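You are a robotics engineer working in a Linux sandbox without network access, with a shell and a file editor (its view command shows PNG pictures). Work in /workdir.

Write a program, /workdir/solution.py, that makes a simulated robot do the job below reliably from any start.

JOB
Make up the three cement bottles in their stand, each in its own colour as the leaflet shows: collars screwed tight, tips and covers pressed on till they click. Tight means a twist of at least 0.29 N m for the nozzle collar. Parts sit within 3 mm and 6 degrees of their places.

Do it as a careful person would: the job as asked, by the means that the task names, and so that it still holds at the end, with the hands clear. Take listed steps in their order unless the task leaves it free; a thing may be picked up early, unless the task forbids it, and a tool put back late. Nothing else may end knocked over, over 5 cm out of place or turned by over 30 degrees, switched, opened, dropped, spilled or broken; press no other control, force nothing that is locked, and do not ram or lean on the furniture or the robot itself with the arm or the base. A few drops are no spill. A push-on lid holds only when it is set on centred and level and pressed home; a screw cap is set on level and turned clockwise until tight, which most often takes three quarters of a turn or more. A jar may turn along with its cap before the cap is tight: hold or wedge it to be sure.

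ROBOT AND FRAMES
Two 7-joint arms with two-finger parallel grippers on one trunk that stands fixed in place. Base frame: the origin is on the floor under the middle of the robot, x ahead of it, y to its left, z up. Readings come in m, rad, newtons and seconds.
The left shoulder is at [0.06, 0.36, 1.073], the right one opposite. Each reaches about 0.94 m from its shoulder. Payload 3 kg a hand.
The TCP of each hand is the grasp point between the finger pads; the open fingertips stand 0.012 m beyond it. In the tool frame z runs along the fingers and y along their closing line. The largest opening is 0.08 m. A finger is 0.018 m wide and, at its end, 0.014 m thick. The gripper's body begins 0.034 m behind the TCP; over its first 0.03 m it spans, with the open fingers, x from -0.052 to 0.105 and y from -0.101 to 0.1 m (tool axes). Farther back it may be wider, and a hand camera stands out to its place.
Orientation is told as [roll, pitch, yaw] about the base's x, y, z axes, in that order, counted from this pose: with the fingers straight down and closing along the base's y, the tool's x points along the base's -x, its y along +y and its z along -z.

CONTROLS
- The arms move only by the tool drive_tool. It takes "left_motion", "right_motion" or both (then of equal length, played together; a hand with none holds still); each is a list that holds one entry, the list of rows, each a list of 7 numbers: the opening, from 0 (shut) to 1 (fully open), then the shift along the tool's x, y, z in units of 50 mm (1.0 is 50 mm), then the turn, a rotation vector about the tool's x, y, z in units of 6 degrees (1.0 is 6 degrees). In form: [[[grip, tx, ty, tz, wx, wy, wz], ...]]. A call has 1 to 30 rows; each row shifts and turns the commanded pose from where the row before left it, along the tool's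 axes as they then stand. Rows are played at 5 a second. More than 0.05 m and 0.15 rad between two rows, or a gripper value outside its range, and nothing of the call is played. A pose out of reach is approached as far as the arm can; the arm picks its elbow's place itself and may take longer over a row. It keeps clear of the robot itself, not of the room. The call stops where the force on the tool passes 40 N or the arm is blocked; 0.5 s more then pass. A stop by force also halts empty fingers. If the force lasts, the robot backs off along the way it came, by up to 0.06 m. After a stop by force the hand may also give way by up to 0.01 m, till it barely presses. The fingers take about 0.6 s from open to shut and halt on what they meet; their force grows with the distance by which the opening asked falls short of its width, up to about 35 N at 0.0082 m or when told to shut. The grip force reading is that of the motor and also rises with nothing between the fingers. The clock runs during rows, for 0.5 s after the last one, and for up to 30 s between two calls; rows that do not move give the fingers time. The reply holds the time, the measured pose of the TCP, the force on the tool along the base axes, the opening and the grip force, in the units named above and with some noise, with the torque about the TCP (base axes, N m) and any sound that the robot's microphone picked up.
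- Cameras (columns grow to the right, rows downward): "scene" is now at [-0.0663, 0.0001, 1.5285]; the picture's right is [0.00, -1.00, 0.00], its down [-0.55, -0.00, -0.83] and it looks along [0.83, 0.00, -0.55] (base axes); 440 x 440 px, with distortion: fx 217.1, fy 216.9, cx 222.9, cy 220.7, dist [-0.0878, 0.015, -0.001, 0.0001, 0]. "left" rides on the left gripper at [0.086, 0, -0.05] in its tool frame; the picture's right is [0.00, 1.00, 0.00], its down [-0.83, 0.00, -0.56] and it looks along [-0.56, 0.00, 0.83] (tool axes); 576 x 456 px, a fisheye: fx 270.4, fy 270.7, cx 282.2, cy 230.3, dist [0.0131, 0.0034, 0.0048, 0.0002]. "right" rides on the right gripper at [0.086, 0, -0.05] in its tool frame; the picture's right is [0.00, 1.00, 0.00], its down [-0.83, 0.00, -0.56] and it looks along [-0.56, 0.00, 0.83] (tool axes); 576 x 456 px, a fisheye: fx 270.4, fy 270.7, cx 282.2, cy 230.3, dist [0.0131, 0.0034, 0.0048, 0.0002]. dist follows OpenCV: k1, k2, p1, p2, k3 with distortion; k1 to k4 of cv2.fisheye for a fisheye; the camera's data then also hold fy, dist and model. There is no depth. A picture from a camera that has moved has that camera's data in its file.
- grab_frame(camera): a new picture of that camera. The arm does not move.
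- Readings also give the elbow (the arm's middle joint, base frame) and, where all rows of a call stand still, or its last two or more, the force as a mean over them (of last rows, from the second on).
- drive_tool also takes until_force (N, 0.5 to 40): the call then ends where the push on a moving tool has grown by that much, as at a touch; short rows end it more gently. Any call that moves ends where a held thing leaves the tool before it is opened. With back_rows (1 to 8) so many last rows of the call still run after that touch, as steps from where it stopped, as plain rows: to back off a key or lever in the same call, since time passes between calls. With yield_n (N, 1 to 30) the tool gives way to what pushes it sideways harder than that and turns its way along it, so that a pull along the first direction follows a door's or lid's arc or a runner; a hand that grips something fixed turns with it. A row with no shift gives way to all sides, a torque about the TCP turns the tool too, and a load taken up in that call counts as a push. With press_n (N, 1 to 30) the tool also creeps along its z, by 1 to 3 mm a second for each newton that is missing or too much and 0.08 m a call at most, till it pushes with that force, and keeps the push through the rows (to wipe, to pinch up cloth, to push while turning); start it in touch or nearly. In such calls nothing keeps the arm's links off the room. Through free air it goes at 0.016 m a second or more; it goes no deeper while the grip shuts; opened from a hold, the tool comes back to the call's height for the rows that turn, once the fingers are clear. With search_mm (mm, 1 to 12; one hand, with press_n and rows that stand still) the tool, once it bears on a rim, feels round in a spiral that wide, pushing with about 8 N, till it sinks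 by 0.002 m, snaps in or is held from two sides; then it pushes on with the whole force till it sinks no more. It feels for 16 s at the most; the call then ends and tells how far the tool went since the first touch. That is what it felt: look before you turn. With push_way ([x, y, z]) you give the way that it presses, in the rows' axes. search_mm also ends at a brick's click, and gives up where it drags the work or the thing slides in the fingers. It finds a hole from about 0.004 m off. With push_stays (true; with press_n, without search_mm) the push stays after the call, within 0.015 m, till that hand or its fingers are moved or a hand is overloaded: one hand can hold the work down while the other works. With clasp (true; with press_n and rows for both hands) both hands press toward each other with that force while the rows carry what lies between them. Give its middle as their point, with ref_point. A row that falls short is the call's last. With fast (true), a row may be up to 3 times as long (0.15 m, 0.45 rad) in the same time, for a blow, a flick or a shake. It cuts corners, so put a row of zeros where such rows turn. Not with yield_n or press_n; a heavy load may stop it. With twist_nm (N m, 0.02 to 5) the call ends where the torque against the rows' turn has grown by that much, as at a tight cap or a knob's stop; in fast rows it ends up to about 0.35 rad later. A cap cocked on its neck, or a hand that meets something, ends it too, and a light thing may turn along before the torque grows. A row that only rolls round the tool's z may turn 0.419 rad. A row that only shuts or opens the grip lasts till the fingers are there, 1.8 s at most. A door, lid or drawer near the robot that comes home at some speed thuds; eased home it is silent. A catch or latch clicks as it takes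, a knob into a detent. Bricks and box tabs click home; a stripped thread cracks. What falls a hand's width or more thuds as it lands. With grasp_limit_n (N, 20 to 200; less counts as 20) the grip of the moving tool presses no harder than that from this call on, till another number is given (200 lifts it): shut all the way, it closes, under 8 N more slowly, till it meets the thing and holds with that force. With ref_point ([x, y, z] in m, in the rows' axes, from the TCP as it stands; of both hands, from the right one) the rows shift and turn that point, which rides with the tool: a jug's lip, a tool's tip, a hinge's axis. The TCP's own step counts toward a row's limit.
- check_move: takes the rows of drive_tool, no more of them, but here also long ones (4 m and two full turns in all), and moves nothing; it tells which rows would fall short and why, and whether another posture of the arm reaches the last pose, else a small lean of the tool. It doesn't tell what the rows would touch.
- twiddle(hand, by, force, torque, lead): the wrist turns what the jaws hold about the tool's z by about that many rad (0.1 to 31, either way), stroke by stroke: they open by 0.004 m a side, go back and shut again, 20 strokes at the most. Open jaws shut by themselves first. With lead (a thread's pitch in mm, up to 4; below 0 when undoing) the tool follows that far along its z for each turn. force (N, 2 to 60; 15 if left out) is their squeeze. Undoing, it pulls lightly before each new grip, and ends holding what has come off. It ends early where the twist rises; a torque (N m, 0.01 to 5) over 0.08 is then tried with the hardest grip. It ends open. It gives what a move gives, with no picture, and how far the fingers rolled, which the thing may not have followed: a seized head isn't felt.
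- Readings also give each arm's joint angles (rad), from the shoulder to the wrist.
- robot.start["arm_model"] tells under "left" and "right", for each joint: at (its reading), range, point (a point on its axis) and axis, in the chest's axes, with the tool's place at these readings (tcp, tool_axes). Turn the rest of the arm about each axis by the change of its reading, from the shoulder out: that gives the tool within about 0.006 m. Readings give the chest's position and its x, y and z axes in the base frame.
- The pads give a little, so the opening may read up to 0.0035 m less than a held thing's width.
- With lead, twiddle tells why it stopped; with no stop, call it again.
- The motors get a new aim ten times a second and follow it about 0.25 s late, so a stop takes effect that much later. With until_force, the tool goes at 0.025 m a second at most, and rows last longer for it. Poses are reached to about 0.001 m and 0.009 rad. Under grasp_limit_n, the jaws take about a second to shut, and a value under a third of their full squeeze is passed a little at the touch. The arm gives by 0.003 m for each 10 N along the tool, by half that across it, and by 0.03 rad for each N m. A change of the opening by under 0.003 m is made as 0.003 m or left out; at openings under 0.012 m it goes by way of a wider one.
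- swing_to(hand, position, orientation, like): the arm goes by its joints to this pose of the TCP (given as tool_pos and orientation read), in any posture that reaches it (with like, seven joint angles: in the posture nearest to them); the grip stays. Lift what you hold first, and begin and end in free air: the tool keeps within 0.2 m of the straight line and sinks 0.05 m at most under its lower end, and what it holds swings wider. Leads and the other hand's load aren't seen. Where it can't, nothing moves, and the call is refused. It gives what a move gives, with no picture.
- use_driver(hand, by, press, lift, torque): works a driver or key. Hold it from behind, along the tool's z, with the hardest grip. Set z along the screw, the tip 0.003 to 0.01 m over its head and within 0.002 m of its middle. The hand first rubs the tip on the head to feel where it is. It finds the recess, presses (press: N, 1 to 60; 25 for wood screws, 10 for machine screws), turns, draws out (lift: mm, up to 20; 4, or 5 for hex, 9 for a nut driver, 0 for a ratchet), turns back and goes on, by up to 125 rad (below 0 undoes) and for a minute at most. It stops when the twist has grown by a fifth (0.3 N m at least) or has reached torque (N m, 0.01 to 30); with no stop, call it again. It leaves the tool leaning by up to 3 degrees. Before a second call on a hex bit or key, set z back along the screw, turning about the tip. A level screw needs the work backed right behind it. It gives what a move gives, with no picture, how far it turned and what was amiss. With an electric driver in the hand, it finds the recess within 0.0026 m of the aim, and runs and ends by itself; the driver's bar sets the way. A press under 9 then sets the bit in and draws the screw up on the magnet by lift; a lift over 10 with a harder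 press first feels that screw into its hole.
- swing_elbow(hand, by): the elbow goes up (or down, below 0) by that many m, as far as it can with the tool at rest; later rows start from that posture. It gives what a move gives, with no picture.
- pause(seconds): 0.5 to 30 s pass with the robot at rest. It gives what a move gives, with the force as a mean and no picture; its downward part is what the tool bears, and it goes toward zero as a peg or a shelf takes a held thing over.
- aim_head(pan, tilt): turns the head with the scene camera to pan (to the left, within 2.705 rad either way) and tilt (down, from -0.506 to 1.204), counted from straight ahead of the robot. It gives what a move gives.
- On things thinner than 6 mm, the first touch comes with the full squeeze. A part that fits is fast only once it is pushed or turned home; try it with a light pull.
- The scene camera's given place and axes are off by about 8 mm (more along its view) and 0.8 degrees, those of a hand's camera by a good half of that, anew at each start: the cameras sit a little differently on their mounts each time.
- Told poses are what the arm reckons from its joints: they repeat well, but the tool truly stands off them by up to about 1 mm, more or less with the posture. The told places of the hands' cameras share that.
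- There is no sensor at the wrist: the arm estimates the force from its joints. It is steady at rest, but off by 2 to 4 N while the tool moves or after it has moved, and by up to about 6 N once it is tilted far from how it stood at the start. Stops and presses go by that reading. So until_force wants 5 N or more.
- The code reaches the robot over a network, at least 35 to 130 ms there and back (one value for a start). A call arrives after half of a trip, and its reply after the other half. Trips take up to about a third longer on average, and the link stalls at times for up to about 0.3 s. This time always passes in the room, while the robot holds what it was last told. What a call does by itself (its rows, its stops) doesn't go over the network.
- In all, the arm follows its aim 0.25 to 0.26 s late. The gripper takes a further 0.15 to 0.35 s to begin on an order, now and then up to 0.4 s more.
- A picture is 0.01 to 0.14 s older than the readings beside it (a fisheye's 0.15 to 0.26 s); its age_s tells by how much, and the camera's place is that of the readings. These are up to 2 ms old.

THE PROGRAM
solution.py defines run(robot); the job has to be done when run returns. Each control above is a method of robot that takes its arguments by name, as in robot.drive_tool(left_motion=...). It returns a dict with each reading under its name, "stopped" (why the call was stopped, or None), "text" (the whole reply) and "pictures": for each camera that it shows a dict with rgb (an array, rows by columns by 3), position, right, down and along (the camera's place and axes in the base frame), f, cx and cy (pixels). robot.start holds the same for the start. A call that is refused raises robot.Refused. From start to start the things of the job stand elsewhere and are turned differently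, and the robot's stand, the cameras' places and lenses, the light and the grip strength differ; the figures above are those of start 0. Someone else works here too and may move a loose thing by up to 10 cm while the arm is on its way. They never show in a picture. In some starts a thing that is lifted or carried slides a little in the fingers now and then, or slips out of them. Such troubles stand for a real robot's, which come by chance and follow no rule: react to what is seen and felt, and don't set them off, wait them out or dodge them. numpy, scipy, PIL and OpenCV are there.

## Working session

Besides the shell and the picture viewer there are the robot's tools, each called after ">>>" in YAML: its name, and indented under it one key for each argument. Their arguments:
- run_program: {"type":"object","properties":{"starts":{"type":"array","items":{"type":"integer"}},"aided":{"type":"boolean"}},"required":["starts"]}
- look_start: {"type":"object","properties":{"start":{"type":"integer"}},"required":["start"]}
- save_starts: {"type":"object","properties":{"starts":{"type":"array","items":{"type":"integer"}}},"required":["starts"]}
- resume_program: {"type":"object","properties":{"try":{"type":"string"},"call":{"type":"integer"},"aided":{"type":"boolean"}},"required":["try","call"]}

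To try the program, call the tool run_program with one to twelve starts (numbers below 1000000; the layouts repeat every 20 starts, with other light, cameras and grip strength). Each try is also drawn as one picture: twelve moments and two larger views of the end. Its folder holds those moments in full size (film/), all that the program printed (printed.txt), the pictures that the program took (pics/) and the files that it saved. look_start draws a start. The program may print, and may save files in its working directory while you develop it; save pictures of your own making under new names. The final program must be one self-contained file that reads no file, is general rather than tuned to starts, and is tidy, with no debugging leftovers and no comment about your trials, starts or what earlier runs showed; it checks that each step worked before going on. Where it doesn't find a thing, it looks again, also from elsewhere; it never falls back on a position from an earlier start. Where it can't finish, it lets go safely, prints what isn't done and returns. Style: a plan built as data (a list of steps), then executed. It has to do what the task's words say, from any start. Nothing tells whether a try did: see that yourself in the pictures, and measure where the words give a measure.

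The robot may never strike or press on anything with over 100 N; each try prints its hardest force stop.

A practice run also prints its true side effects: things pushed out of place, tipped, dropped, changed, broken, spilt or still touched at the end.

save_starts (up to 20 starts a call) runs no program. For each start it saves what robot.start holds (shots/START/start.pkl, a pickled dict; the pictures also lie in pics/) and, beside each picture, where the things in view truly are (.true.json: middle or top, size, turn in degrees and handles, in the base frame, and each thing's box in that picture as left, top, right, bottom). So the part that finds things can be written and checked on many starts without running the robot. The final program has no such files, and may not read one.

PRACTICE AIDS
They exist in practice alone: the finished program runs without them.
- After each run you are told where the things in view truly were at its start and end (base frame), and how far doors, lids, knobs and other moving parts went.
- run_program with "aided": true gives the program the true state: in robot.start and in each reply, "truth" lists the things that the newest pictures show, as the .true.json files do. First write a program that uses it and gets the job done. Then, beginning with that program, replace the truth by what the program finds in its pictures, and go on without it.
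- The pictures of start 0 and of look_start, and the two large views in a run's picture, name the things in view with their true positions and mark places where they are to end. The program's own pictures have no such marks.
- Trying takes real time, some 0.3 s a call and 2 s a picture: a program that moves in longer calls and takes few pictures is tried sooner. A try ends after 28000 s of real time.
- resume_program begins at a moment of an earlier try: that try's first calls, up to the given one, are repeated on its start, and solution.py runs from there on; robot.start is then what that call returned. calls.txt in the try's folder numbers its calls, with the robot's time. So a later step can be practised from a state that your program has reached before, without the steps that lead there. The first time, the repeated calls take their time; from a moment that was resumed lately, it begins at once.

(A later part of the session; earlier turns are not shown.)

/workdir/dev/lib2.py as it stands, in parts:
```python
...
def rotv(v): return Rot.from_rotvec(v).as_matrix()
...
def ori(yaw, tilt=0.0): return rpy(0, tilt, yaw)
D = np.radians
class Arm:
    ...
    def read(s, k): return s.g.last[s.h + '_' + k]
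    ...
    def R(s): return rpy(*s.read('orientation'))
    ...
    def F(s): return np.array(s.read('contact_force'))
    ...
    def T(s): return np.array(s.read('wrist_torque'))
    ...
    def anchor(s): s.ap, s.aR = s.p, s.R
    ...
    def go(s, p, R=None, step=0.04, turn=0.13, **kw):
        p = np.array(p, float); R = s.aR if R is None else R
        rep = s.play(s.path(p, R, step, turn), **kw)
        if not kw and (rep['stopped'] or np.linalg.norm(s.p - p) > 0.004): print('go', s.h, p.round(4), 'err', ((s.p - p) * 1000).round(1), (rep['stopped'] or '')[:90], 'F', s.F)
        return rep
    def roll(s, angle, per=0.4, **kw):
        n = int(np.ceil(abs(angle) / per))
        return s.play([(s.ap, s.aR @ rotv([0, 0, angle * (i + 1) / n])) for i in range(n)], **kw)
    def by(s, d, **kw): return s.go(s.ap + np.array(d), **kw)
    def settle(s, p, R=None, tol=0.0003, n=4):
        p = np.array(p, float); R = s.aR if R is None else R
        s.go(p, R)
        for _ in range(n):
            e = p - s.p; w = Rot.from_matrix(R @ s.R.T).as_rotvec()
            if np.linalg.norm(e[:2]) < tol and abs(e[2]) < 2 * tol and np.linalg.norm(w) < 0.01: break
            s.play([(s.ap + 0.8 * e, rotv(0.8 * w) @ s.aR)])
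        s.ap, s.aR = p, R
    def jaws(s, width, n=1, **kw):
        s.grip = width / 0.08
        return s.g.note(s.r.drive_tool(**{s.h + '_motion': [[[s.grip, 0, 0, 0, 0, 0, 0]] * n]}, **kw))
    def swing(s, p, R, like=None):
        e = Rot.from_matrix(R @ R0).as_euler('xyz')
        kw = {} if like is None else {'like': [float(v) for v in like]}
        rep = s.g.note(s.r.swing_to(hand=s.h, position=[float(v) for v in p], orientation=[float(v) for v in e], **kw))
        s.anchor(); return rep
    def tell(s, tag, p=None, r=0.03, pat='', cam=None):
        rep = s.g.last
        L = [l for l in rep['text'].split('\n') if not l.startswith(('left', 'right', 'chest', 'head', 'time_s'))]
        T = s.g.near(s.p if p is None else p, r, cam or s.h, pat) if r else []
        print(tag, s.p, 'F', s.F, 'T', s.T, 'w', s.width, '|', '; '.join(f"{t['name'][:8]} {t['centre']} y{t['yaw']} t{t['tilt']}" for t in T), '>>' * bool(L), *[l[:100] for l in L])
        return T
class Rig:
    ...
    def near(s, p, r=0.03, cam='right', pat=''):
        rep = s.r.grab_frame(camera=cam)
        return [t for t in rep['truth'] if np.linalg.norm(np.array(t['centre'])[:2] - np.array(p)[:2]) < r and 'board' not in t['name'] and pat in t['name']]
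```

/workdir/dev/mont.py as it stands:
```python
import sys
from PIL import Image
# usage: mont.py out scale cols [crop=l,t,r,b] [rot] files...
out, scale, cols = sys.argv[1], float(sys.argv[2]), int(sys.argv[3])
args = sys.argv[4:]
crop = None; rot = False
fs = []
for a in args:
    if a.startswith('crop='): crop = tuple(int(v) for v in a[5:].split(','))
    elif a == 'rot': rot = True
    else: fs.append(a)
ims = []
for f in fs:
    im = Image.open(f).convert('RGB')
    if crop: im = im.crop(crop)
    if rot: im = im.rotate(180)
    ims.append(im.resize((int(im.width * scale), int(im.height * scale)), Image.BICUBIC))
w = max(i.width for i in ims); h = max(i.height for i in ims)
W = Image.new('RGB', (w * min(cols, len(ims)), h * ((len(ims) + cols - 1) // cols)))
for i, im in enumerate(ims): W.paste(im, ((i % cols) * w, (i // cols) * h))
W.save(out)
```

>>> resume_program:
  try: "019_start0"
  call: 253
  aided: true

```text
start 0: the program ran to its end; ended at 386 s after 55 calls; force stops 0; side effects: bottle yellow is still touched; bottle yellow collar is still touched; picture: runs/020_start0/film.png
truly, at the start (base frame, m): blue-banded bottle middle [0.72, 0.385, 0.766], turned -90.0 degrees; green-banded bottle middle [0.81, 0.33, 0.766], turned -90.0 degrees; yellow-banded bottle middle [0.81, 0.435, 0.766], turned -90.0 degrees; nozzle collar middle [0.83, -0.305, 0.743], turned -90.0 degrees; dispensing tip middle [0.75, -0.235, 0.752], turned -90.0 degrees; tip cover middle [0.68, -0.285, 0.75], turned -90.0 degrees; nozzle collar middle [0.83, -0.185, 0.743], turned -90.0 degrees; dispensing tip middle [0.75, -0.285, 0.752], turned -90.0 degrees; tip cover middle [0.68, -0.235, 0.75], turned -90.0 degrees; nozzle collar middle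 [0.83, -0.245, 0.743], turned -90.0 degrees; dispensing tip middle [0.75, -0.185, 0.752], turned -90.0 degrees; tip cover middle [0.68, -0.185, 0.75], turned -90.0 degrees; bottle stand middle [0.755, 0.055, 0.742], turned -90.0 degrees; cement bottle board middle [0.75, 0.055, 0.73], turned -90.0 degrees
truly, at the end (base frame, m): blue-banded bottle middle [0.757, 0.129, 0.772], turned 179.0 degrees; green-banded bottle middle [0.757, 0.055, 0.772], turned 176.0 degrees; yellow-banded bottle middle [0.756, -0.021, 0.772], turned 175.0 degrees; nozzle collar middle [0.757, 0.129, 0.815], turned -113.0 degrees; dispensing tip middle [0.75, -0.235, 0.752], turned -90.0 degrees; nozzle collar middle [0.757, 0.055, 0.815], turned -112.0 degrees; dispensing tip middle [0.75, -0.285, 0.752], turned -90.0 degrees; tip cover middle [0.68, -0.235, 0.75], turned -90.0 degrees; nozzle collar middle [0.757, -0.021, 0.816], turned -127.0 degrees; dispensing tip middle [0.75, -0.185, 0.752], turned -90.0 degrees; tip cover middle [0.68, -0.185, 0.75], turned -90.0 degrees; bottle stand middle [0.756, 0.055, 0.742], turned -90.0 degrees; cement bottle board middle [0.75, 0.055, 0.73], turned -90.0 degrees; leaflet middle [1.051, 0.056, 0.853], turned -87.0 degrees
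 0.0576 | yellow-b [0.756, -0.02, 0.772] y175.0 t0 
[ 0.89   0.897 -0.255  1.841 -2.332  1.084 -0.152] [0.2631, -0.142, 1.2079]
low [ 0.6795 -0.0205  0.8   ] F [-2.7 -2.2  0.2] T [-0.65  0.47  0.02] w 0.0576 |  
low [ 0.7003 -0.0202  0.7838] F [-2.1 -1.5 -2.3] T [-0.68  0.19 -0.06] w 0.0576 | yellow-b [0.756, -0.02, 0.772] y175.0 t0; nozzle c [0.756, -0.02, 0.816] y-111.0 t0 
[ 0.859  0.969 -0.253  1.747 -2.337  1.058 -0.155] [0.2751, -0.142, 1.1862]
at [ 0.7478 -0.0202  0.7829] F [-0.9 -1.3 -1.5] T [-0.61  0.29 -0.03] w 0.0576 | yellow-b [0.756, -0.02, 0.772] y175.0 t0; nozzle c [0.756, -0.02, 0.816] y-111.0 t0 
[ 0.794  1.052 -0.262  1.567 -2.351  0.97  -0.202] [0.2949, -0.151, 1.1599]
held [ 0.7478 -0.0201  0.7829] F [-0.9 -1.6 -1.6] T [-0.56  0.27 -0.03] w 0.0408 | yellow-b [0.756, -0.02, 0.772] y175.0 t0; nozzle c [0.756, -0.02, 0.816] y-111.0 t0 
L at [ 0.7555 -0.0202  0.8155] F [-1.2 -0.9  2.8] T [ 0.14  0.05 -0.01] w 0.0404 | yellow-b [0.756, -0.021, 0.772] y175.0 t0; nozzle c [0.756, -0.021, 0.816] y-111.0 t0 
L grips [ 0.7552 -0.0214  0.8154] F [-0.3 -1.2  2.3] T [ 0.23  0.14 -0.24] w 0.0252 | yellow-b [0.756, -0.021, 0.772] y175.0 t0; nozzle c [0.756, -0.021, 0.816] y-111.0 t0 
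0 yaw [0.004, 0.003, 0.665] 38.0 TL [ 0.09  0.07 -0.21] TR [-0.8   0.31 -0.23] FL [-1.9 -0.4  1.5] FR [-1.3 -1.1 -0.9] [('yellow', 175.0), ('nozzle', -113.0)] []
1 yaw [0.003, 0.004, 0.634] 36.0 TL [ 0.23  0.11 -0.14] TR [-0.78  0.32 -0.25] FL [-2. -1.  2.] FR [-0.7 -1.3 -0.9] [('yellow', 175.0), ('nozzle', -115.0)] []
2 yaw [0.004, 0.003, 0.593] 34.1 TL [ 0.21  0.05 -0.05] TR [-0.8   0.33 -0.21] FL [-0.4 -0.4  1. ] FR [-1.2 -1.3 -0.7] [('yellow', 175.0), ('nozzle', -117.0)] []
3 yaw [0.004, 0.004, 0.564] 32.1 TL [-0.09  0.15  0.14] TR [-0.78  0.3  -0.23] FL [-0.9  0.4  1. ] FR [-1.1 -1.2 -0.9] [('yellow', 175.0), ('nozzle', -119.0)] []
4 yaw [0.004, 0.003, 0.525] 30.1 TL [ 0.17 -0.12 -0.06] TR [-0.8   0.32 -0.23] FL [-1.  -1.2  0.9] FR [-1.3 -1.3 -0.7] [('yellow', 175.0), ('nozzle', -121.0)] []
5 yaw [0.004, 0.003, 0.49] 28.1 TL [ 0.01  0.11 -0.33] TR [-0.8   0.32 -0.22] FL [-1.6 -0.2  0.9] FR [-0.9 -1.2 -0.9] [('yellow', 175.0), ('nozzle', -123.0)] []
6 yaw [0.004, 0.003, 0.456] 26.1 TL [ 0.2  -0.08 -0.02] TR [-0.79  0.33 -0.29] FL [-1.9 -0.4  0.6] FR [-0.8 -1.3 -0.9] [('yellow', 175.0), ('nozzle', -125.0)] []
7 yaw [0.003, 0.004, 0.426] 24.2 TL [ 0.19  0.08 -0.2 ] TR [-0.81  0.32 -0.3 ] FL [-2.1 -0.9  1.1] FR [-1.  -1.  -0.8] [('yellow', 175.0), ('nozzle', -127.0)] []
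```

```bash
cd /workdir; cut -c1-260 runs/020_start0/printed.txt | head -14; tail -3 runs/020_start0/calls.txt; ls runs/020_start0/pics/*.png | tail -22
```

```text
[[-2.86234, 2.86234], [-1.72788, 1.72788], [-2.86234, 2.86234], [0.10472, 3.03687], [-2.86234, 2.86234], [-0.57596, 3.12414], [-3.64774, 2.07694]]
[ 0.946  0.576 -0.3    2.033 -2.313  1.009 -0.276] [0.2189, -0.181, 1.2952] None
front [ 0.6604 -0.0197  0.9201] F [ 1.3 -1.7 -1.6] T [-0.73  0.12 -0.04] w 0.0576 | yellow-b [0.756, -0.02, 0.772] y175.0 t0 
[ 0.89   0.897 -0.255  1.841 -2.332  1.084 -0.152] [0.2631, -0.142, 1.2079]
low [ 0.6795 -0.0205  0.8   ] F [-2.7 -2.2  0.2] T [-0.65  0.47  0.02] w 0.0576 |  
low [ 0.7003 -0.0202  0.7838] F [-2.1 -1.5 -2.3] T [-0.68  0.19 -0.06] w 0.0576 | yellow-b [0.756, -0.02, 0.772] y175.0 t0; nozzle c [0.756, -0.02, 0.816] y-111.0 t0 
[ 0.859  0.969 -0.253  1.747 -2.337  1.058 -0.155] [0.2751, -0.142, 1.1862]
at [ 0.7478 -0.0202  0.7829] F [-0.9 -1.3 -1.5] T [-0.61  0.29 -0.03] w 0.0576 | yellow-b [0.756, -0.02, 0.772] y175.0 t0; nozzle c [0.756, -0.02, 0.816] y-111.0 t0 
[ 0.794  1.052 -0.262  1.567 -2.351  0.97  -0.202] [0.2949, -0.151, 1.1599]
held [ 0.7478 -0.0201  0.7829] F [-0.9 -1.6 -1.6] T [-0.56  0.27 -0.03] w 0.0408 | yellow-b [0.756, -0.02, 0.772] y175.0 t0; nozzle c [0.756, -0.02, 0.816] y-111.0 t0 
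L at [ 0.7555 -0.0202  0.8155] F [-1.2 -0.9  2.8] T [ 0.14  0.05 -0.01] w 0.0404 | yellow-b [0.756, -0.021, 0.772] y175.0 t0; nozzle c [0.756, -0.021, 0.816] y-111.0 t0 
L grips [ 0.7552 -0.0214  0.8154] F [-0.3 -1.2  2.3] T [ 0.23  0.14 -0.24] w 0.0252 | yellow-b [0.756, -0.021, 0.772] y175.0 t0; nozzle c [0.756, -0.021, 0.816] y-111.0 t0 
0 yaw [0.004, 0.003, 0.665] 38.0 TL [ 0.09  0.07 -0.21] TR [-0.8   0.31 -0.23] FL [-1.9 -0.4  1.5] FR [-1.3 -1.1 -0.9] [('yellow', 175.0), ('nozzle', -113.0)] []
1 yaw [0.003, 0.004, 0.634] 36.0 TL [ 0.23  0.11 -0.14] TR [-0.78  0.32 -0.25] FL [-2. -1.  2.] FR [-0.7 -1.3 -0.9] [('yellow', 175.0), ('nozzle', -115.0)] []
306 385.6 s grab_frame
307 386.4 s drive_tool
308 386.4 s grab_frame
runs/020_start0/pics/298_scene.png
runs/020_start0/pics/299_right.png
runs/020_start0/pics/306_right.png
runs/020_start0/pics/311_right.png
runs/020_start0/pics/313_right.png
runs/020_start0/pics/314_scene.png
runs/020_start0/pics/316_left.png
runs/020_start0/pics/323_left.png
runs/020_start0/pics/329_scene.png
runs/020_start0/pics/330_right.png
runs/020_start0/pics/332_left.png
runs/020_start0/pics/334_left.png
runs/020_start0/pics/336_left.png
runs/020_start0/pics/338_left.png
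runs/020_start0/pics/340_left.png
runs/020_start0/pics/342_left.png
runs/020_start0/pics/344_left.png
runs/020_start0/pics/346_left.png
runs/020_start0/pics/348_left.png
```

```bash
cd /workdir/runs/020_start0/pics; python3 ../../../dev/mont.py /tmp/m.png 1 3 329_scene.png 306_right.png 330_right.png 316_left.png 332_left.png 348_left.png
```

```text
(no output)
```

View /tmp/m.png

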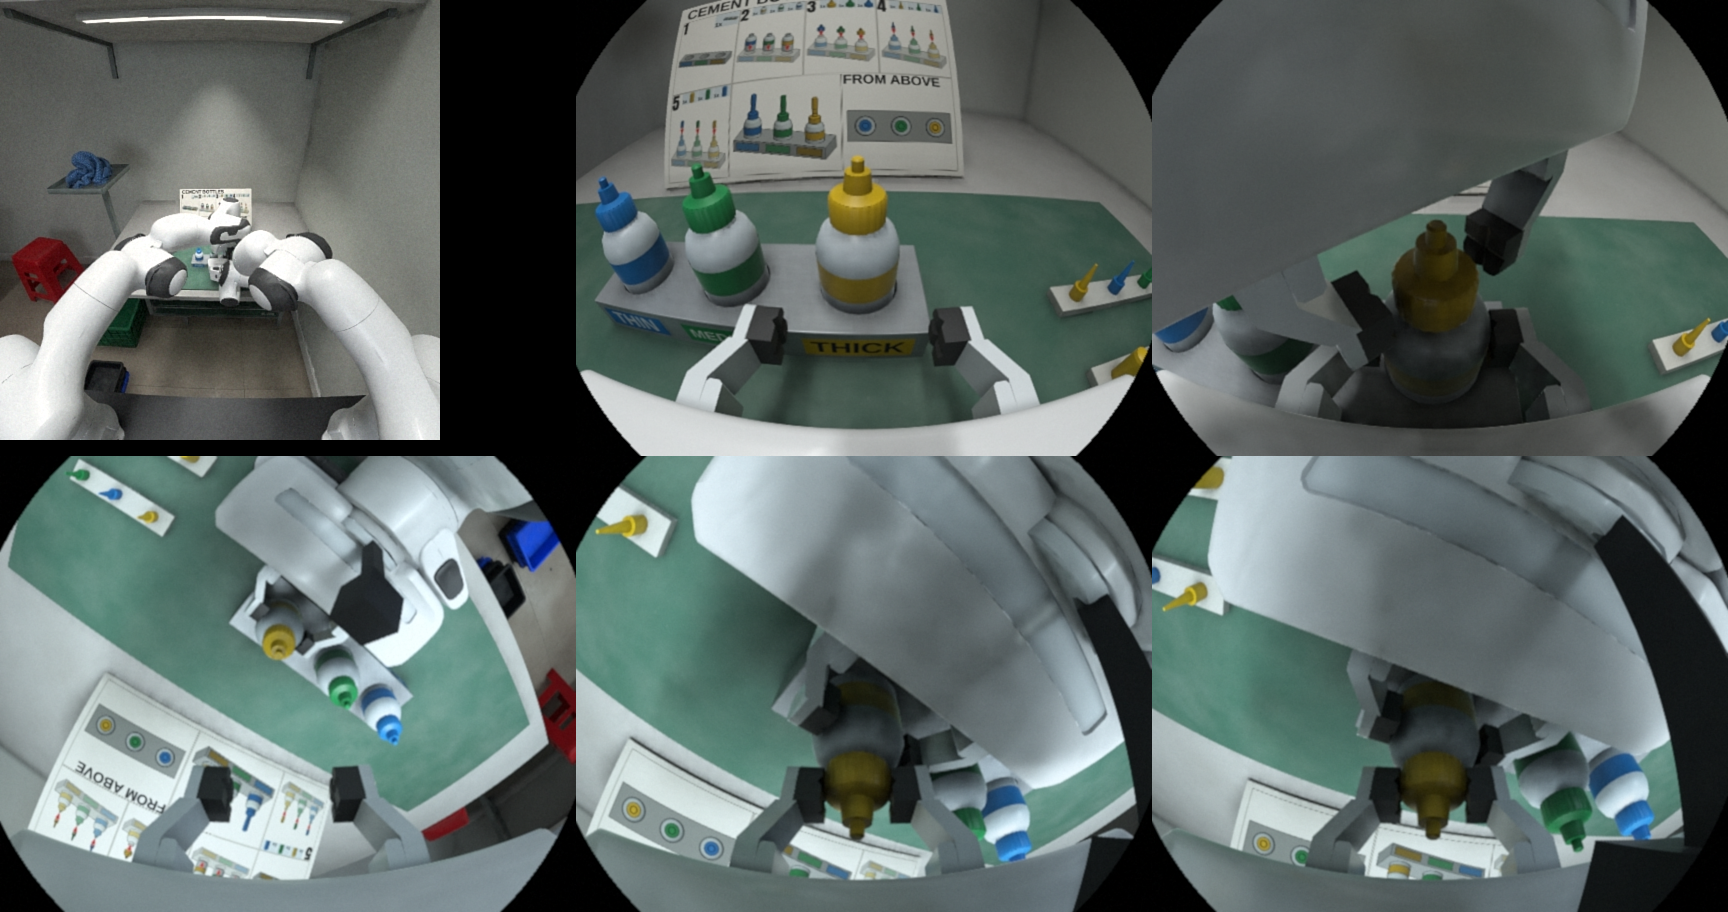

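```bash
cd /workdir; cat dev/lib2.py > solution.py; cat >> solution.py <<'E'
def yaw(R): return np.degrees(np.arctan2(-R[1,0], -R[0,0])).round(1)
def run(robot):
    g = Rig(robot); L, R = g.L, g.R
    Rs = ori(D(42)); p = np.array([0.7562, -0.0208, 0.8135])
    for s in range(5):
        L.jaws(0.034); L.anchor(); L.settle(p, Rs); 
        print('open TL', L.T, 'TR', R.T)
        L.jaws(0); print('shut TL', L.T, 'TR', R.T)
        for k in range(6):
            L.roll(D(3))
            print(s, k, 'yaw', yaw(L.R), yaw(L.aR), 'TL', L.T[2], 'TR', R.T[2], 'FL', L.F, 'FR', R.F, R.read('orientation'), [(t['name'][:1], t['yaw']) for t in g.near([0.755, -0.02], 0.03, 'left')], [l for l in g.last['text'].split('\n') if 'heard' in l])
E
```

```text
(no output)
```

>>> resume_program:
  try: "020_start0"
  call: 308
  aided: true

```text
start 0: the program ran to its end; ended at 442 s after 91 calls; force stops 0; side effects: bottle yellow is still touched; bottle yellow collar is still touched; picture: runs/021_start0/film.png
truly, at the start (base frame, m): blue-banded bottle middle [0.72, 0.385, 0.766], turned -90.0 degrees; green-banded bottle middle [0.81, 0.33, 0.766], turned -90.0 degrees; yellow-banded bottle middle [0.81, 0.435, 0.766], turned -90.0 degrees; nozzle collar middle [0.83, -0.305, 0.743], turned -90.0 degrees; dispensing tip middle [0.75, -0.235, 0.752], turned -90.0 degrees; tip cover middle [0.68, -0.285, 0.75], turned -90.0 degrees; nozzle collar middle [0.83, -0.185, 0.743], turned -90.0 degrees; dispensing tip middle [0.75, -0.285, 0.752], turned -90.0 degrees; tip cover middle [0.68, -0.235, 0.75], turned -90.0 degrees; nozzle collar middle [0.83, -0.245, 0.743], turned -90.0 degrees; dispensing tip middle [0.75, -0.185, 0.752], turned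 -90.0 degrees; tip cover middle [0.68, -0.185, 0.75], turned -90.0 degrees; bottle stand middle [0.755, 0.055, 0.742], turned -90.0 degrees; cement bottle board middle [0.75, 0.055, 0.73], turned -90.0 degrees
truly, at the end (base frame, m): blue-banded bottle middle [0.756, 0.129, 0.772], turned 179.0 degrees; green-banded bottle middle [0.756, 0.055, 0.772], turned 176.0 degrees; yellow-banded bottle middle [0.755, -0.021, 0.772], turned 166.0 degrees; nozzle collar middle [0.756, 0.129, 0.815], turned -113.0 degrees; dispensing tip middle [0.75, -0.235, 0.752], turned -90.0 degrees; nozzle collar middle [0.756, 0.055, 0.815], turned -112.0 degrees; dispensing tip middle [0.75, -0.285, 0.752], turned -90.0 degrees; nozzle collar middle [0.756, -0.021, 0.816], turned -162.0 degrees; dispensing tip middle [0.75, -0.185, 0.752], turned -90.0 degrees; tip cover middle [0.68, -0.185, 0.75], turned -90.0 degrees; bottle stand middle [0.756, 0.055, 0.742], turned -90.0 degrees; cement bottle board middle [0.75, 0.055, 0.73], turned -90.0 degrees; leaflet middle [1.051, 0.056, 0.853], turned -87.0 degrees
FL [-0.5 -1.4  1.8] FR [-0.9 -1.5  0.5] [0.086, 1.518, -3.072] [('y', 174.0), ('n', -147.0)] []
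2 1 yaw 36.9 36.0 TL 0.44 TR -0.42 FL [ 0.4 -0.5  1.5] FR [-0.8 -1.7  0.3] [0.091, 1.518, -3.065] [('y', 174.0), ('n', -150.0)] []
2 2 yaw 33.9 33.0 TL 0.49 TR -0.42 FL [-0.7 -1.5  2.7] FR [-0.7 -1.8  0.2] [0.091, 1.518, -3.067] [('y', 174.0), ('n', -153.0)] []
2 3 yaw 30.7 30.0 TL 0.59 TR -0.43 FL [-0.6 -1.   1.3] FR [-0.8 -1.9  0.1] [0.091, 1.518, -3.068] [('y', 174.0), ('n', -154.0)] []
2 4 yaw 27.9 27.0 TL 0.26 TR -0.38 FL [-1.3 -1.2  1.5] FR [-0.8 -1.4  0. ] [0.092, 1.519, -3.063] [('y', 174.0), ('n', -153.0)] []
2 5 yaw 24.6 24.0 TL 0.47 TR -0.35 FL [-0.6 -2.4  0.7] FR [-0.8 -1.3 -0.2] [0.094, 1.519, -3.06] [('y', 174.0), ('n', -153.0)] []
open TL [ 0.12 -0.1  -0.04] TR [-0.65  0.43 -0.03]
shut TL [ 0.12 -0.1  -0.04] TR [-0.63  0.44 -0.03]
3 0 yaw 39.9 39.0 TL 0.37 TR -0.63 FL [-1.6 -1.8  1.9] FR [-0.7 -0.8  0.4] [0.089, 1.518, -3.07] [('y', 174.0), ('n', -154.0)] []
3 1 yaw 36.9 36.0 TL 0.57 TR -0.8 FL [-0.4 -0.8  1.6] FR [-0.1 -0.8  0.6] [0.082, 1.519, -3.08] [('y', 172.0), ('n', -155.0)] []
3 2 yaw 33.9 33.0 TL 0.5 TR -0.79 FL [-2.2 -0.8  2.1] FR [ 0.6 -1.   0.5] [0.073, 1.519, -3.088] [('y', 169.0), ('n', -158.0)] []
3 3 yaw 31.0 30.0 TL 0.54 TR -0.82 FL [-2.4 -3.2  1.2] FR [ 1.6 -0.6  0.6] [0.086, 1.52, -3.075] [('y', 167.0), ('n', -161.0)] []
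3 4 yaw 28.1 27.0 TL 0.51 TR -0.86 FL [-0.8 -2.6  1.7] FR [ 2.  -1.3  0.5] [0.092, 1.52, -3.072] [('y', 166.0), ('n', -162.0)] []
3 5 yaw 24.9 24.0 TL 0.56 TR -0.78 FL [-1.1 -1.7  1.9] FR [ 2.1 -1.1  0.5] [0.099, 1.518, -3.063] [('y', 166.0), ('n', -162.0)] []
open TL [ 0.   -0.04 -0.14] TR [-0.6   0.16 -0.28]
shut TL [ 0.06  0.13 -0.04] TR [-0.6   0.39 -0.42]
4 0 yaw 39.4 39.0 TL 0.26 TR -0.7 FL [-1.5  0.1  2.1] FR [2.1 0.5 0.9] [0.063, 1.518, -3.091] [('y', 166.0), ('n', -161.0)] []
4 1 yaw 36.7 36.0 TL 0.36 TR -0.71 FL [-1.7 -1.6  1.5] FR [2.1 0.6 0.6] [0.063, 1.517, -3.091] [('y', 166.0), ('n', -161.0)] []
4 2 yaw 34.0 33.0 TL 0.58 TR -0.86 FL [-1.4  0.3  1.1] FR [1.9 0.4 1.4] [0.07, 1.519, -3.091] [('y', 166.0), ('n', -162.0)] []
4 3 yaw 31.0 30.0 TL 0.62 TR -1.01 FL [-0.4 -0.3  1. ] FR [2.2 0.7 1.2] [0.063, 1.518, -3.101] [('y', 165.0), ('n', -162.0)] []
4 4 yaw 28.0 27.0 TL 0.67 TR -1.03 FL [-2.3 -1.4  0.1] FR [1.8 0.9 1.5] [0.059, 1.519, -3.105] [('y', 165.0), ('n', -162.0)] []
4 5 yaw 24.8 24.0 TL 0.38 TR -0.94 FL [-1.5 -1.9  2.9] FR [1.7 0.6 2.3] [0.068, 1.519, -3.093] [('y', 166.0), ('n', -162.0)] []
```

```bash
cd /workdir; cut -c1-200 runs/021_start0/printed.txt | head -24
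```

```text
open TL [ 0.11 -0.13 -0.04] TR [-0.81  0.34 -0.17]
shut TL [-0.02 -0.15 -0.18] TR [-0.75  0.35 -0.18]
0 0 yaw 39.4 39.0 TL 0.06 TR -0.34 FL [-1.8 -1.6  2.6] FR [-0.7 -1.3 -0.3] [0.079, 1.518, -3.067] [('y', 175.0), ('n', -129.0)] []
0 1 yaw 36.6 36.0 TL 0.22 TR -0.38 FL [-2.  -1.   2.4] FR [-0.8 -1.  -0.4] [0.081, 1.518, -3.067] [('y', 174.0), ('n', -132.0)] []
0 2 yaw 33.7 33.0 TL 0.13 TR -0.47 FL [-2.9 -1.9  2. ] FR [-0.7 -0.9 -0.5] [0.084, 1.519, -3.067] [('y', 174.0), ('n', -135.0)] []
0 3 yaw 30.8 30.0 TL 0.26 TR -0.49 FL [-1.1 -0.7  1.6] FR [-0.7 -0.9 -0.5] [0.086, 1.518, -3.065] [('y', 174.0), ('n', -138.0)] []
0 4 yaw 28.1 27.0 TL 0.18 TR -0.53 FL [-0.3 -0.8  1.2] FR [-1.  -0.9 -0.4] [0.086, 1.518, -3.065] [('y', 174.0), ('n', -140.0)] []
0 5 yaw 25.2 24.0 TL 0.28 TR -0.61 FL [ 0.  -1.4  2.7] FR [-0.9 -0.8 -0.5] [0.086, 1.518, -3.067] [('y', 174.0), ('n', -142.0)] []
open TL [ 0.08  0.18 -0.09] TR [-0.73  0.46  0.04]
shut TL [ 0.4  -0.07 -0.19] TR [-0.71  0.45  0.01]
1 0 yaw 39.5 39.0 TL 0.14 TR -0.32 FL [ 0.2 -1.6  2.9] FR [-0.6 -1.4  0. ] [0.084, 1.518, -3.072] [('y', 174.0), ('n', -143.0)] []
1 1 yaw 36.7 36.0 TL 0.4 TR -0.4 FL [-1.4 -1.1  2.1] FR [-0.3 -1.4 -0.1] [0.091, 1.519, -3.065] [('y', 174.0), ('n', -146.0)] []
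1 2 yaw 33.6 33.0 TL 0.3 TR -0.4 FL [-1.2 -0.2  1.4] FR [-0.4 -1.8 -0.3] [0.089, 1.519, -3.067] [('y', 174.0), ('n', -147.0)] []
1 3 yaw 30.5 30.0 TL 0.38 TR -0.35 FL [-1.1 -1.5  2.2] FR [-0.4 -1.8 -0.3] [0.093, 1.518, -3.061] [('y', 174.0), ('n', -147.0)] []
1 4 yaw 27.5 27.0 TL 0.3 TR -0.3 FL [-1.7 -1.8  1.7] FR [-0.1 -1.6 -0.3] [0.087, 1.518, -3.065] [('y', 174.0), ('n', -147.0)] []
1 5 yaw 24.5 24.0 TL 0.16 TR -0.23 FL [-0.9 -1.4  2. ] FR [-0.4 -1.7 -0.3] [0.093, 1.519, -3.058] [('y', 174.0), ('n', -147.0)] []
open TL [ 0.17  0.12 -0.07] TR [-0.58  0.42  0.13]
shut TL [-0.03 -0.09 -0.02] TR [-0.4   0.34  0.07]
2 0 yaw 39.9 39.0 TL 0.43 TR -0.41 FL [-0.5 -1.4  1.8] FR [-0.9 -1.5  0.5] [0.086, 1.518, -3.072] [('y', 174.0), ('n', -147.0)] []
2 1 yaw 36.9 36.0 TL 0.44 TR -0.42 FL [ 0.4 -0.5  1.5] FR [-0.8 -1.7  0.3] [0.091, 1.518, -3.065] [('y', 174.0), ('n', -150.0)] []
2 2 yaw 33.9 33.0 TL 0.49 TR -0.42 FL [-0.7 -1.5  2.7] FR [-0.7 -1.8  0.2] [0.091, 1.518, -3.067] [('y', 174.0), ('n', -153.0)] []
2 3 yaw 30.7 30.0 TL 0.59 TR -0.43 FL [-0.6 -1.   1.3] FR [-0.8 -1.9  0.1] [0.091, 1.518, -3.068] [('y', 174.0), ('n', -154.0)] []
2 4 yaw 27.9 27.0 TL 0.26 TR -0.38 FL [-1.3 -1.2  1.5] FR [-0.8 -1.4  0. ] [0.092, 1.519, -3.063] [('y', 174.0), ('n', -153.0)] []
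2 5 yaw 24.6 24.0 TL 0.47 TR -0.35 FL [-0.6 -2.4  0.7] FR [-0.8 -1.3 -0.2] [0.094, 1.519, -3.06] [('y', 174.0), ('n', -153.0)] []
```

```bash
cd /workdir; cat dev/lib2.py > solution.py; cat >> solution.py <<'E'
def run(robot):
    g = Rig(robot); L, R = g.L, g.R
    L.jaws(0.04); L.anchor(); L.by([0, 0, 0.1]); L.go([0.6, 0.35, 0.95], ori(0))
    R.jaws(0.058); R.anchor(); R.by([-0.07, 0, 0], step=0.02); R.go([0.66, -0.1, 0.95])
    R.swing([0.6, -0.25, 1.0], ori(0), like=[0, 0.3, 0, 1.9, 0, 1.0, 0]); print(R.q, R.read('elbow'))
    R.go([0.68, -0.235, 0.85], ori(0, -0.4))
    R.tell('x', r=0)
E
```

```text
(no output)
```

>>> resume_program:
  try: "021_start0"
  call: 399
  aided: true

```text
start 0: the program ran to its end; ended at 459 s after 8 calls; force stops 0; side effects: none; picture: runs/022_start0/film.png
truly, at the start (base frame, m): blue-banded bottle middle [0.72, 0.385, 0.766], turned -90.0 degrees; green-banded bottle middle [0.81, 0.33, 0.766], turned -90.0 degrees; yellow-banded bottle middle [0.81, 0.435, 0.766], turned -90.0 degrees; nozzle collar middle [0.83, -0.305, 0.743], turned -90.0 degrees; dispensing tip middle [0.75, -0.235, 0.752], turned -90.0 degrees; tip cover middle [0.68, -0.285, 0.75], turned -90.0 degrees; nozzle collar middle [0.83, -0.185, 0.743], turned -90.0 degrees; dispensing tip middle [0.75, -0.285, 0.752], turned -90.0 degrees; tip cover middle [0.68, -0.235, 0.75], turned -90.0 degrees; nozzle collar middle [0.83, -0.245, 0.743], turned -90.0 degrees; dispensing tip middle [0.75, -0.185, 0.752], turned -90.0 degrees; tip cover middle [0.68, -0.185, 0.75], turned -90.0 degrees; bottle stand middle [0.755, 0.055, 0.742], turned -90.0 degrees; cement bottle board middle [0.75, 0.055, 0.73], turned -90.0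 degrees
truly, at the end (base frame, m): blue-banded bottle middle [0.756, 0.129, 0.772], turned 179.0 degrees; green-banded bottle middle [0.756, 0.055, 0.772], turned 176.0 degrees; yellow-banded bottle middle [0.758, -0.023, 0.774], turned 158.0 degrees; nozzle collar middle [0.756, 0.129, 0.815], turned -113.0 degrees; dispensing tip middle [0.75, -0.235, 0.752], turned -90.0 degrees; tip cover middle [0.68, -0.285, 0.75], turned -90.0 degrees; nozzle collar middle [0.756, 0.055, 0.815], turned -112.0 degrees; dispensing tip middle [0.75, -0.285, 0.752], turned -90.0 degrees; tip cover middle [0.68, -0.235, 0.75], turned -90.0 degrees; nozzle collar middle [0.761, -0.027, 0.817], turned -169.0 degrees; dispensing tip middle [0.75, -0.185, 0.752], turned -90.0 degrees; tip cover middle [0.68, -0.185, 0.75], turned -90.0 degrees; cement bottle board middle [0.75, 0.055, 0.73], turned -90.0 degrees; bottle stand middle [0.756, 0.055, 0.742], turned -90.0 degrees
[ 0.356  0.094 -0.159  2.145  0.021  0.908  0.187] [0.168, -0.3339, 1.38]
x [ 0.6803 -0.2346  0.8507] F [ 0.7 -2.1  2.1] T [-0.13  0.25 -0.19] w 0.058 |
```

```bash
cd /workdir; tail -2 runs/022_start0/calls.txt
```

```text
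406 457.3 s swing_to
407 458.9 s drive_tool
```

```bash
cd /workdir; cat dev/lib2.py > solution.py; cat >> solution.py <<'E'
def run(robot):
    g = Rig(robot); L, R = g.L, g.R
    P = [0.755, -0.02]
    def t(tag): R.tell(tag, P); print('     L', L.p, L.F, L.T, L.width, 'R', R.read('orientation'))
    t('start')
    L.jaws(0.04); t('L open'); L.anchor(); L.by([0, 0, 0.1]); t('L up'); L.go([0.6, 0.35, 0.95], ori(0)); t('L away')
    R.jaws(0.058); t('R open'); R.anchor(); R.by([-0.02, 0, 0], step=0.02); t('R back'); R.by([-0.05, 0, 0], step=0.02); t('R back'); R.go([0.66, -0.1, 0.95]); t('R up')
    R.swing([0.6, -0.25, 1.0], ori(0), like=[0, 0.3, 0, 1.9, 0, 1.0, 0]); t('swung')
    R.go([0.68, -0.235, 0.85], ori(0, -0.4))
    t('x')
E
```

```text
(no output)
```

>>> resume_program:
  try: "021_start0"
  call: 399
  aided: true

```text
start 0: the program ran to its end; ended at 458 s after 19 calls; force stops 0; side effects: none; picture: runs/023_start0/film.png
truly, at the start (base frame, m): blue-banded bottle middle [0.72, 0.385, 0.766], turned -90.0 degrees; green-banded bottle middle [0.81, 0.33, 0.766], turned -90.0 degrees; yellow-banded bottle middle [0.81, 0.435, 0.766], turned -90.0 degrees; nozzle collar middle [0.83, -0.305, 0.743], turned -90.0 degrees; dispensing tip middle [0.75, -0.235, 0.752], turned -90.0 degrees; tip cover middle [0.68, -0.285, 0.75], turned -90.0 degrees; nozzle collar middle [0.83, -0.185, 0.743], turned -90.0 degrees; dispensing tip middle [0.75, -0.285, 0.752], turned -90.0 degrees; tip cover middle [0.68, -0.235, 0.75], turned -90.0 degrees; nozzle collar middle [0.83, -0.245, 0.743], turned -90.0 degrees; dispensing tip middle [0.75, -0.185, 0.752], turned -90.0 degrees; tip cover middle [0.68, -0.185, 0.75], turned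 -90.0 degrees; bottle stand middle [0.755, 0.055, 0.742], turned -90.0 degrees; cement bottle board middle [0.75, 0.055, 0.73], turned -90.0 degrees
truly, at the end (base frame, m): blue-banded bottle middle [0.756, 0.129, 0.772], turned 179.0 degrees; green-banded bottle middle [0.756, 0.055, 0.772], turned 176.0 degrees; yellow-banded bottle middle [0.755, -0.02, 0.772], turned 161.0 degrees; nozzle collar middle [0.756, 0.129, 0.815], turned -113.0 degrees; dispensing tip middle [0.75, -0.235, 0.752], turned -90.0 degrees; tip cover middle [0.68, -0.285, 0.75], turned -90.0 degrees; nozzle collar middle [0.756, 0.055, 0.815], turned -112.0 degrees; dispensing tip middle [0.75, -0.285, 0.752], turned -90.0 degrees; tip cover middle [0.68, -0.235, 0.75], turned -90.0 degrees; nozzle collar middle [0.755, -0.02, 0.815], turned -166.0 degrees; dispensing tip middle [0.75, -0.185, 0.752], turned -90.0 degrees; tip cover middle [0.68, -0.185, 0.75], turned -90.0 degrees; cement bottle board middle [0.75, 0.055, 0.73], turned -90.0 degrees; bottle stand middle [0.756, 0.055, 0.742], turned -90.0 degrees
0.7563 -0.0207  0.8129] [-1.6 -1.9  3.1] [ 0.31 -0.09  0.38] 0.0252 R [0.07, 1.518, -3.091]
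L open [ 0.7489 -0.0205  0.783 ] F [1.6 0.  2.6] T [-0.68  0.31 -0.21] w 0.0408 | yellow-b [0.755, -0.021, 0.772] y167.0 t1; nozzle c [0.756, -0.021, 0.816] y-160.0 t1 
     L [ 0.7562 -0.0207  0.8127] [-1.9 -2.4  2.1] [ 0.26 -0.09 -0.22] 0.0404 R [0.064, 1.518, -3.079]
L up [ 0.7489 -0.0205  0.783 ] F [1.1 0.  3.2] T [-0.68  0.3  -0.21] w 0.0408 | yellow-b [0.755, -0.021, 0.772] y167.0 t1; nozzle c [0.756, -0.021, 0.816] y-160.0 t1 
     L [ 0.7551 -0.0208  0.9128] [-2.3 -1.2  1.7] [-0.01 -0.12 -0.11] 0.0404 R [0.064, 1.518, -3.079]
L away [ 0.7489 -0.0206  0.783 ] F [ 1.5 -0.5  2.8] T [-0.72  0.29 -0.18] w 0.0408 | yellow-b [0.755, -0.021, 0.772] y167.0 t1; nozzle c [0.756, -0.021, 0.816] y-160.0 t1 
     L [0.5998 0.3499 0.9501] [-1.  -1.1  1.1] [ 0.23 -0.08 -0.02] 0.0404 R [0.054, 1.519, -3.091]
R open [ 0.7483 -0.0203  0.7824] F [-0.2 -1.5 -0.4] T [-0.76  0.37 -0.03] w 0.058 | yellow-b [0.755, -0.02, 0.772] y161.0 t0; nozzle c [0.755, -0.02, 0.815] y-166.0 t0 
     L [0.6001 0.3499 0.95  ] [-1.1 -0.7  0.7] [ 0.14 -0.12 -0.02] 0.0404 R [0.078, 1.518, -3.066]
R back [ 0.7277 -0.0205  0.7822] F [ 0.6 -1.2 -1.7] T [-0.68  0.38 -0.17] w 0.058 | yellow-b [0.755, -0.02, 0.772] y161.0 t0; nozzle c [0.755, -0.02, 0.815] y-166.0 t0 
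     L [0.6001 0.3498 0.95  ] [-1.3 -1.4  1.3] [ 0.16 -0.12  0.  ] 0.0404 R [0.073, 1.519, -3.072]
R back [ 0.6783 -0.0207  0.7825] F [ 1.3 -0.8 -1.3] T [-0.66  0.24 -0.02] w 0.058 | yellow-b [0.755, -0.02, 0.772] y161.0 t0; nozzle c [0.755, -0.02, 0.815] y-166.0 t0 
     L [0.6001 0.3498 0.95  ] [-1.5 -1.4  1.6] [ 0.1  -0.12 -0.02] 0.0404 R [0.073, 1.519, -3.07]
R up [ 0.6599 -0.0997  0.9509] F [ 1.3 -2.  -1. ] T [-0.66  0.41 -0.24] w 0.058 | yellow-b [0.755, -0.02, 0.772] y161.0 t0; nozzle c [0.755, -0.02, 0.815] y-166.0 t0 
     L [0.6002 0.3501 0.9498] [-1.4 -0.8  1. ] [ 0.18  0.07 -0.04] 0.0404 R [0.099, 1.517, -3.042]
swung [ 0.5999 -0.2503  0.9994] F [-0.8  1.2 -1.8] T [-0.41 -0.08 -0.09] w 0.058 | yellow-b [0.755, -0.02, 0.772] y161.0 t0; nozzle c [0.755, -0.02, 0.815] y-166.0 t0 
     L [0.6    0.3498 0.95  ] [-0.3 -1.2  1.9] [ 0.21  0.15 -0.07] 0.0404 R [-0.001, 0.0, -0.004]
x [ 0.6806 -0.2344  0.8506] F [ 2.5 -0.9  1.2] T [-0.28  0.61 -0.21] w 0.058 | yellow-b [0.755, -0.02, 0.772] y161.0 t0; nozzle c [0.755, -0.02, 0.815] y-166.0 t0 
     L [0.5999 0.3498 0.9502] [-0.6 -1.8  2.7] [ 0.28  0.12 -0.18] 0.0404 R [-0.002, -0.4, 0.002]
```

```bash
cd /workdir; cut -c1-230 runs/023_start0/printed.txt;  tail -2 runs/023_start0/calls.txt
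```

```text
start [ 0.749  -0.0206  0.7832] F [1.9 0.7 2.1] T [-0.68  0.28 -0.94] w 0.0408 | yellow-b [0.755, -0.021, 0.772] y166.0 t1; nozzle c [0.756, -0.021, 0.816] y-162.0 t1 >> taken
     L [ 0.7563 -0.0207  0.8129] [-1.6 -1.9  3.1] [ 0.31 -0.09  0.38] 0.0252 R [0.07, 1.518, -3.091]
L open [ 0.7489 -0.0205  0.783 ] F [1.6 0.  2.6] T [-0.68  0.31 -0.21] w 0.0408 | yellow-b [0.755, -0.021, 0.772] y167.0 t1; nozzle c [0.756, -0.021, 0.816] y-160.0 t1 
     L [ 0.7562 -0.0207  0.8127] [-1.9 -2.4  2.1] [ 0.26 -0.09 -0.22] 0.0404 R [0.064, 1.518, -3.079]
L up [ 0.7489 -0.0205  0.783 ] F [1.1 0.  3.2] T [-0.68  0.3  -0.21] w 0.0408 | yellow-b [0.755, -0.021, 0.772] y167.0 t1; nozzle c [0.756, -0.021, 0.816] y-160.0 t1 
     L [ 0.7551 -0.0208  0.9128] [-2.3 -1.2  1.7] [-0.01 -0.12 -0.11] 0.0404 R [0.064, 1.518, -3.079]
L away [ 0.7489 -0.0206  0.783 ] F [ 1.5 -0.5  2.8] T [-0.72  0.29 -0.18] w 0.0408 | yellow-b [0.755, -0.021, 0.772] y167.0 t1; nozzle c [0.756, -0.021, 0.816] y-160.0 t1 
     L [0.5998 0.3499 0.9501] [-1.  -1.1  1.1] [ 0.23 -0.08 -0.02] 0.0404 R [0.054, 1.519, -3.091]
R open [ 0.7483 -0.0203  0.7824] F [-0.2 -1.5 -0.4] T [-0.76  0.37 -0.03] w 0.058 | yellow-b [0.755, -0.02, 0.772] y161.0 t0; nozzle c [0.755, -0.02, 0.815] y-166.0 t0 
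     L [0.6001 0.3499 0.95  ] [-1.1 -0.7  0.7] [ 0.14 -0.12 -0.02] 0.0404 R [0.078, 1.518, -3.066]
R back [ 0.7277 -0.0205  0.7822] F [ 0.6 -1.2 -1.7] T [-0.68  0.38 -0.17] w 0.058 | yellow-b [0.755, -0.02, 0.772] y161.0 t0; nozzle c [0.755, -0.02, 0.815] y-166.0 t0 
     L [0.6001 0.3498 0.95  ] [-1.3 -1.4  1.3] [ 0.16 -0.12  0.  ] 0.0404 R [0.073, 1.519, -3.072]
R back [ 0.6783 -0.0207  0.7825] F [ 1.3 -0.8 -1.3] T [-0.66  0.24 -0.02] w 0.058 | yellow-b [0.755, -0.02, 0.772] y161.0 t0; nozzle c [0.755, -0.02, 0.815] y-166.0 t0 
     L [0.6001 0.3498 0.95  ] [-1.5 -1.4  1.6] [ 0.1  -0.12 -0.02] 0.0404 R [0.073, 1.519, -3.07]
R up [ 0.6599 -0.0997  0.9509] F [ 1.3 -2.  -1. ] T [-0.66  0.41 -0.24] w 0.058 | yellow-b [0.755, -0.02, 0.772] y161.0 t0; nozzle c [0.755, -0.02, 0.815] y-166.0 t0 
     L [0.6002 0.3501 0.9498] [-1.4 -0.8  1. ] [ 0.18  0.07 -0.04] 0.0404 R [0.099, 1.517, -3.042]
swung [ 0.5999 -0.2503  0.9994] F [-0.8  1.2 -1.8] T [-0.41 -0.08 -0.09] w 0.058 | yellow-b [0.755, -0.02, 0.772] y161.0 t0; nozzle c [0.755, -0.02, 0.815] y-166.0 t0 
     L [0.6    0.3498 0.95  ] [-0.3 -1.2  1.9] [ 0.21  0.15 -0.07] 0.0404 R [-0.001, 0.0, -0.004]
x [ 0.6806 -0.2344  0.8506] F [ 2.5 -0.9  1.2] T [-0.28  0.61 -0.21] w 0.058 | yellow-b [0.755, -0.02, 0.772] y161.0 t0; nozzle c [0.755, -0.02, 0.815] y-166.0 t0 
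     L [0.5999 0.3498 0.9502] [-0.6 -1.8  2.7] [ 0.28  0.12 -0.18] 0.0404 R [-0.002, -0.4, 0.002]
417 458.3 s drive_tool
418 458.4 s grab_frame
```

```bash
cd /workdir; cat dev/lib2.py > solution.py; cat >> solution.py <<'E'
TIP = {'blue': (-0.235, 0.13, 35), 'green': (-0.285, 0.055, 31), 'yellow': (-0.185, -0.02, 26)}
def run(robot):
    g = Rig(robot); L, R = g.L, g.R
    t = 0.4; C = np.array([0, 0, 0.004])
    for (name, (y, py, az)), dirn in zip(TIP.items(), ([1, 0], [0, 1], [-1, 0])):
        R.jaws(0.03); R.anchor()
        Rg = ori(0, -t); P = np.array([0.75, y, 0.736 + 0.0125])
        R.go(P + [0, 0, 0.1] - Rg @ C, Rg); R.settle(P + [0, 0, 0.035] - Rg @ C, Rg); R.go(P - Rg @ C, step=0.005); R.settle(P - Rg @ C, Rg); R.tell('at', P, 0.02)
        R.jaws(0); R.tell('grip', P, 0.02); R.by([0, 0, 0.02], step=0.005); R.by([0, 0, 0.12])
        T = R.tell('lifted', pat='tip')[0]
        off = R.R.T @ (np.array(T['centre']) - [0, 0, 0.0165] - R.p); print('foot in hand', off, 'nominal', C + Rg.T @ [0, 0, -0.0125])
        off = C + Rg.T @ [0, 0, -0.0125]
        Rp = ori(D(az), -t)
        R.go([0.755, py, 0.9], Rp); print(R.q, R.read('elbow'))
        c = np.array(g.near([0.755, py], 0.03, 'right', 'collar')[0]['centre']); c[2] = 0.832
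        for e in (0.003, 0.002, 0.0015, 0.001, 0.0):
            d = rotv([0, 0, D(az)]) @ np.array([*dirn, 0]) * e
            R.settle(c + d + [0, 0, 0.004] - Rp @ off, Rp); R.settle(c + d - Rp @ off, Rp); R.tell('over %g' % e, c); F0 = R.F
            done = False
            for k in range(7):
                rep = R.by([0, 0, -0.003], step=0.001, until_force=30)
                print('    ', ((R.p + R.R @ off - c) * 1000).round(1), R.F - F0, [l for l in rep['text'].split('\n') if 'heard' in l])
                if 'heard' in rep['text']: done = True; break
                if R.F[2] - F0[2] > 21: break
            R.tell('pressed', c)
            if done: break
            R.go(c + d + [0, 0, 0.004] - Rp @ off, Rp, step=0.005)
        R.go(R.p, Rp, step=0.003); R.jaws(0.03); R.by([0, 0, 0.06], step=0.01); R.tell('left', c)
E
```

```text
(no output)
```

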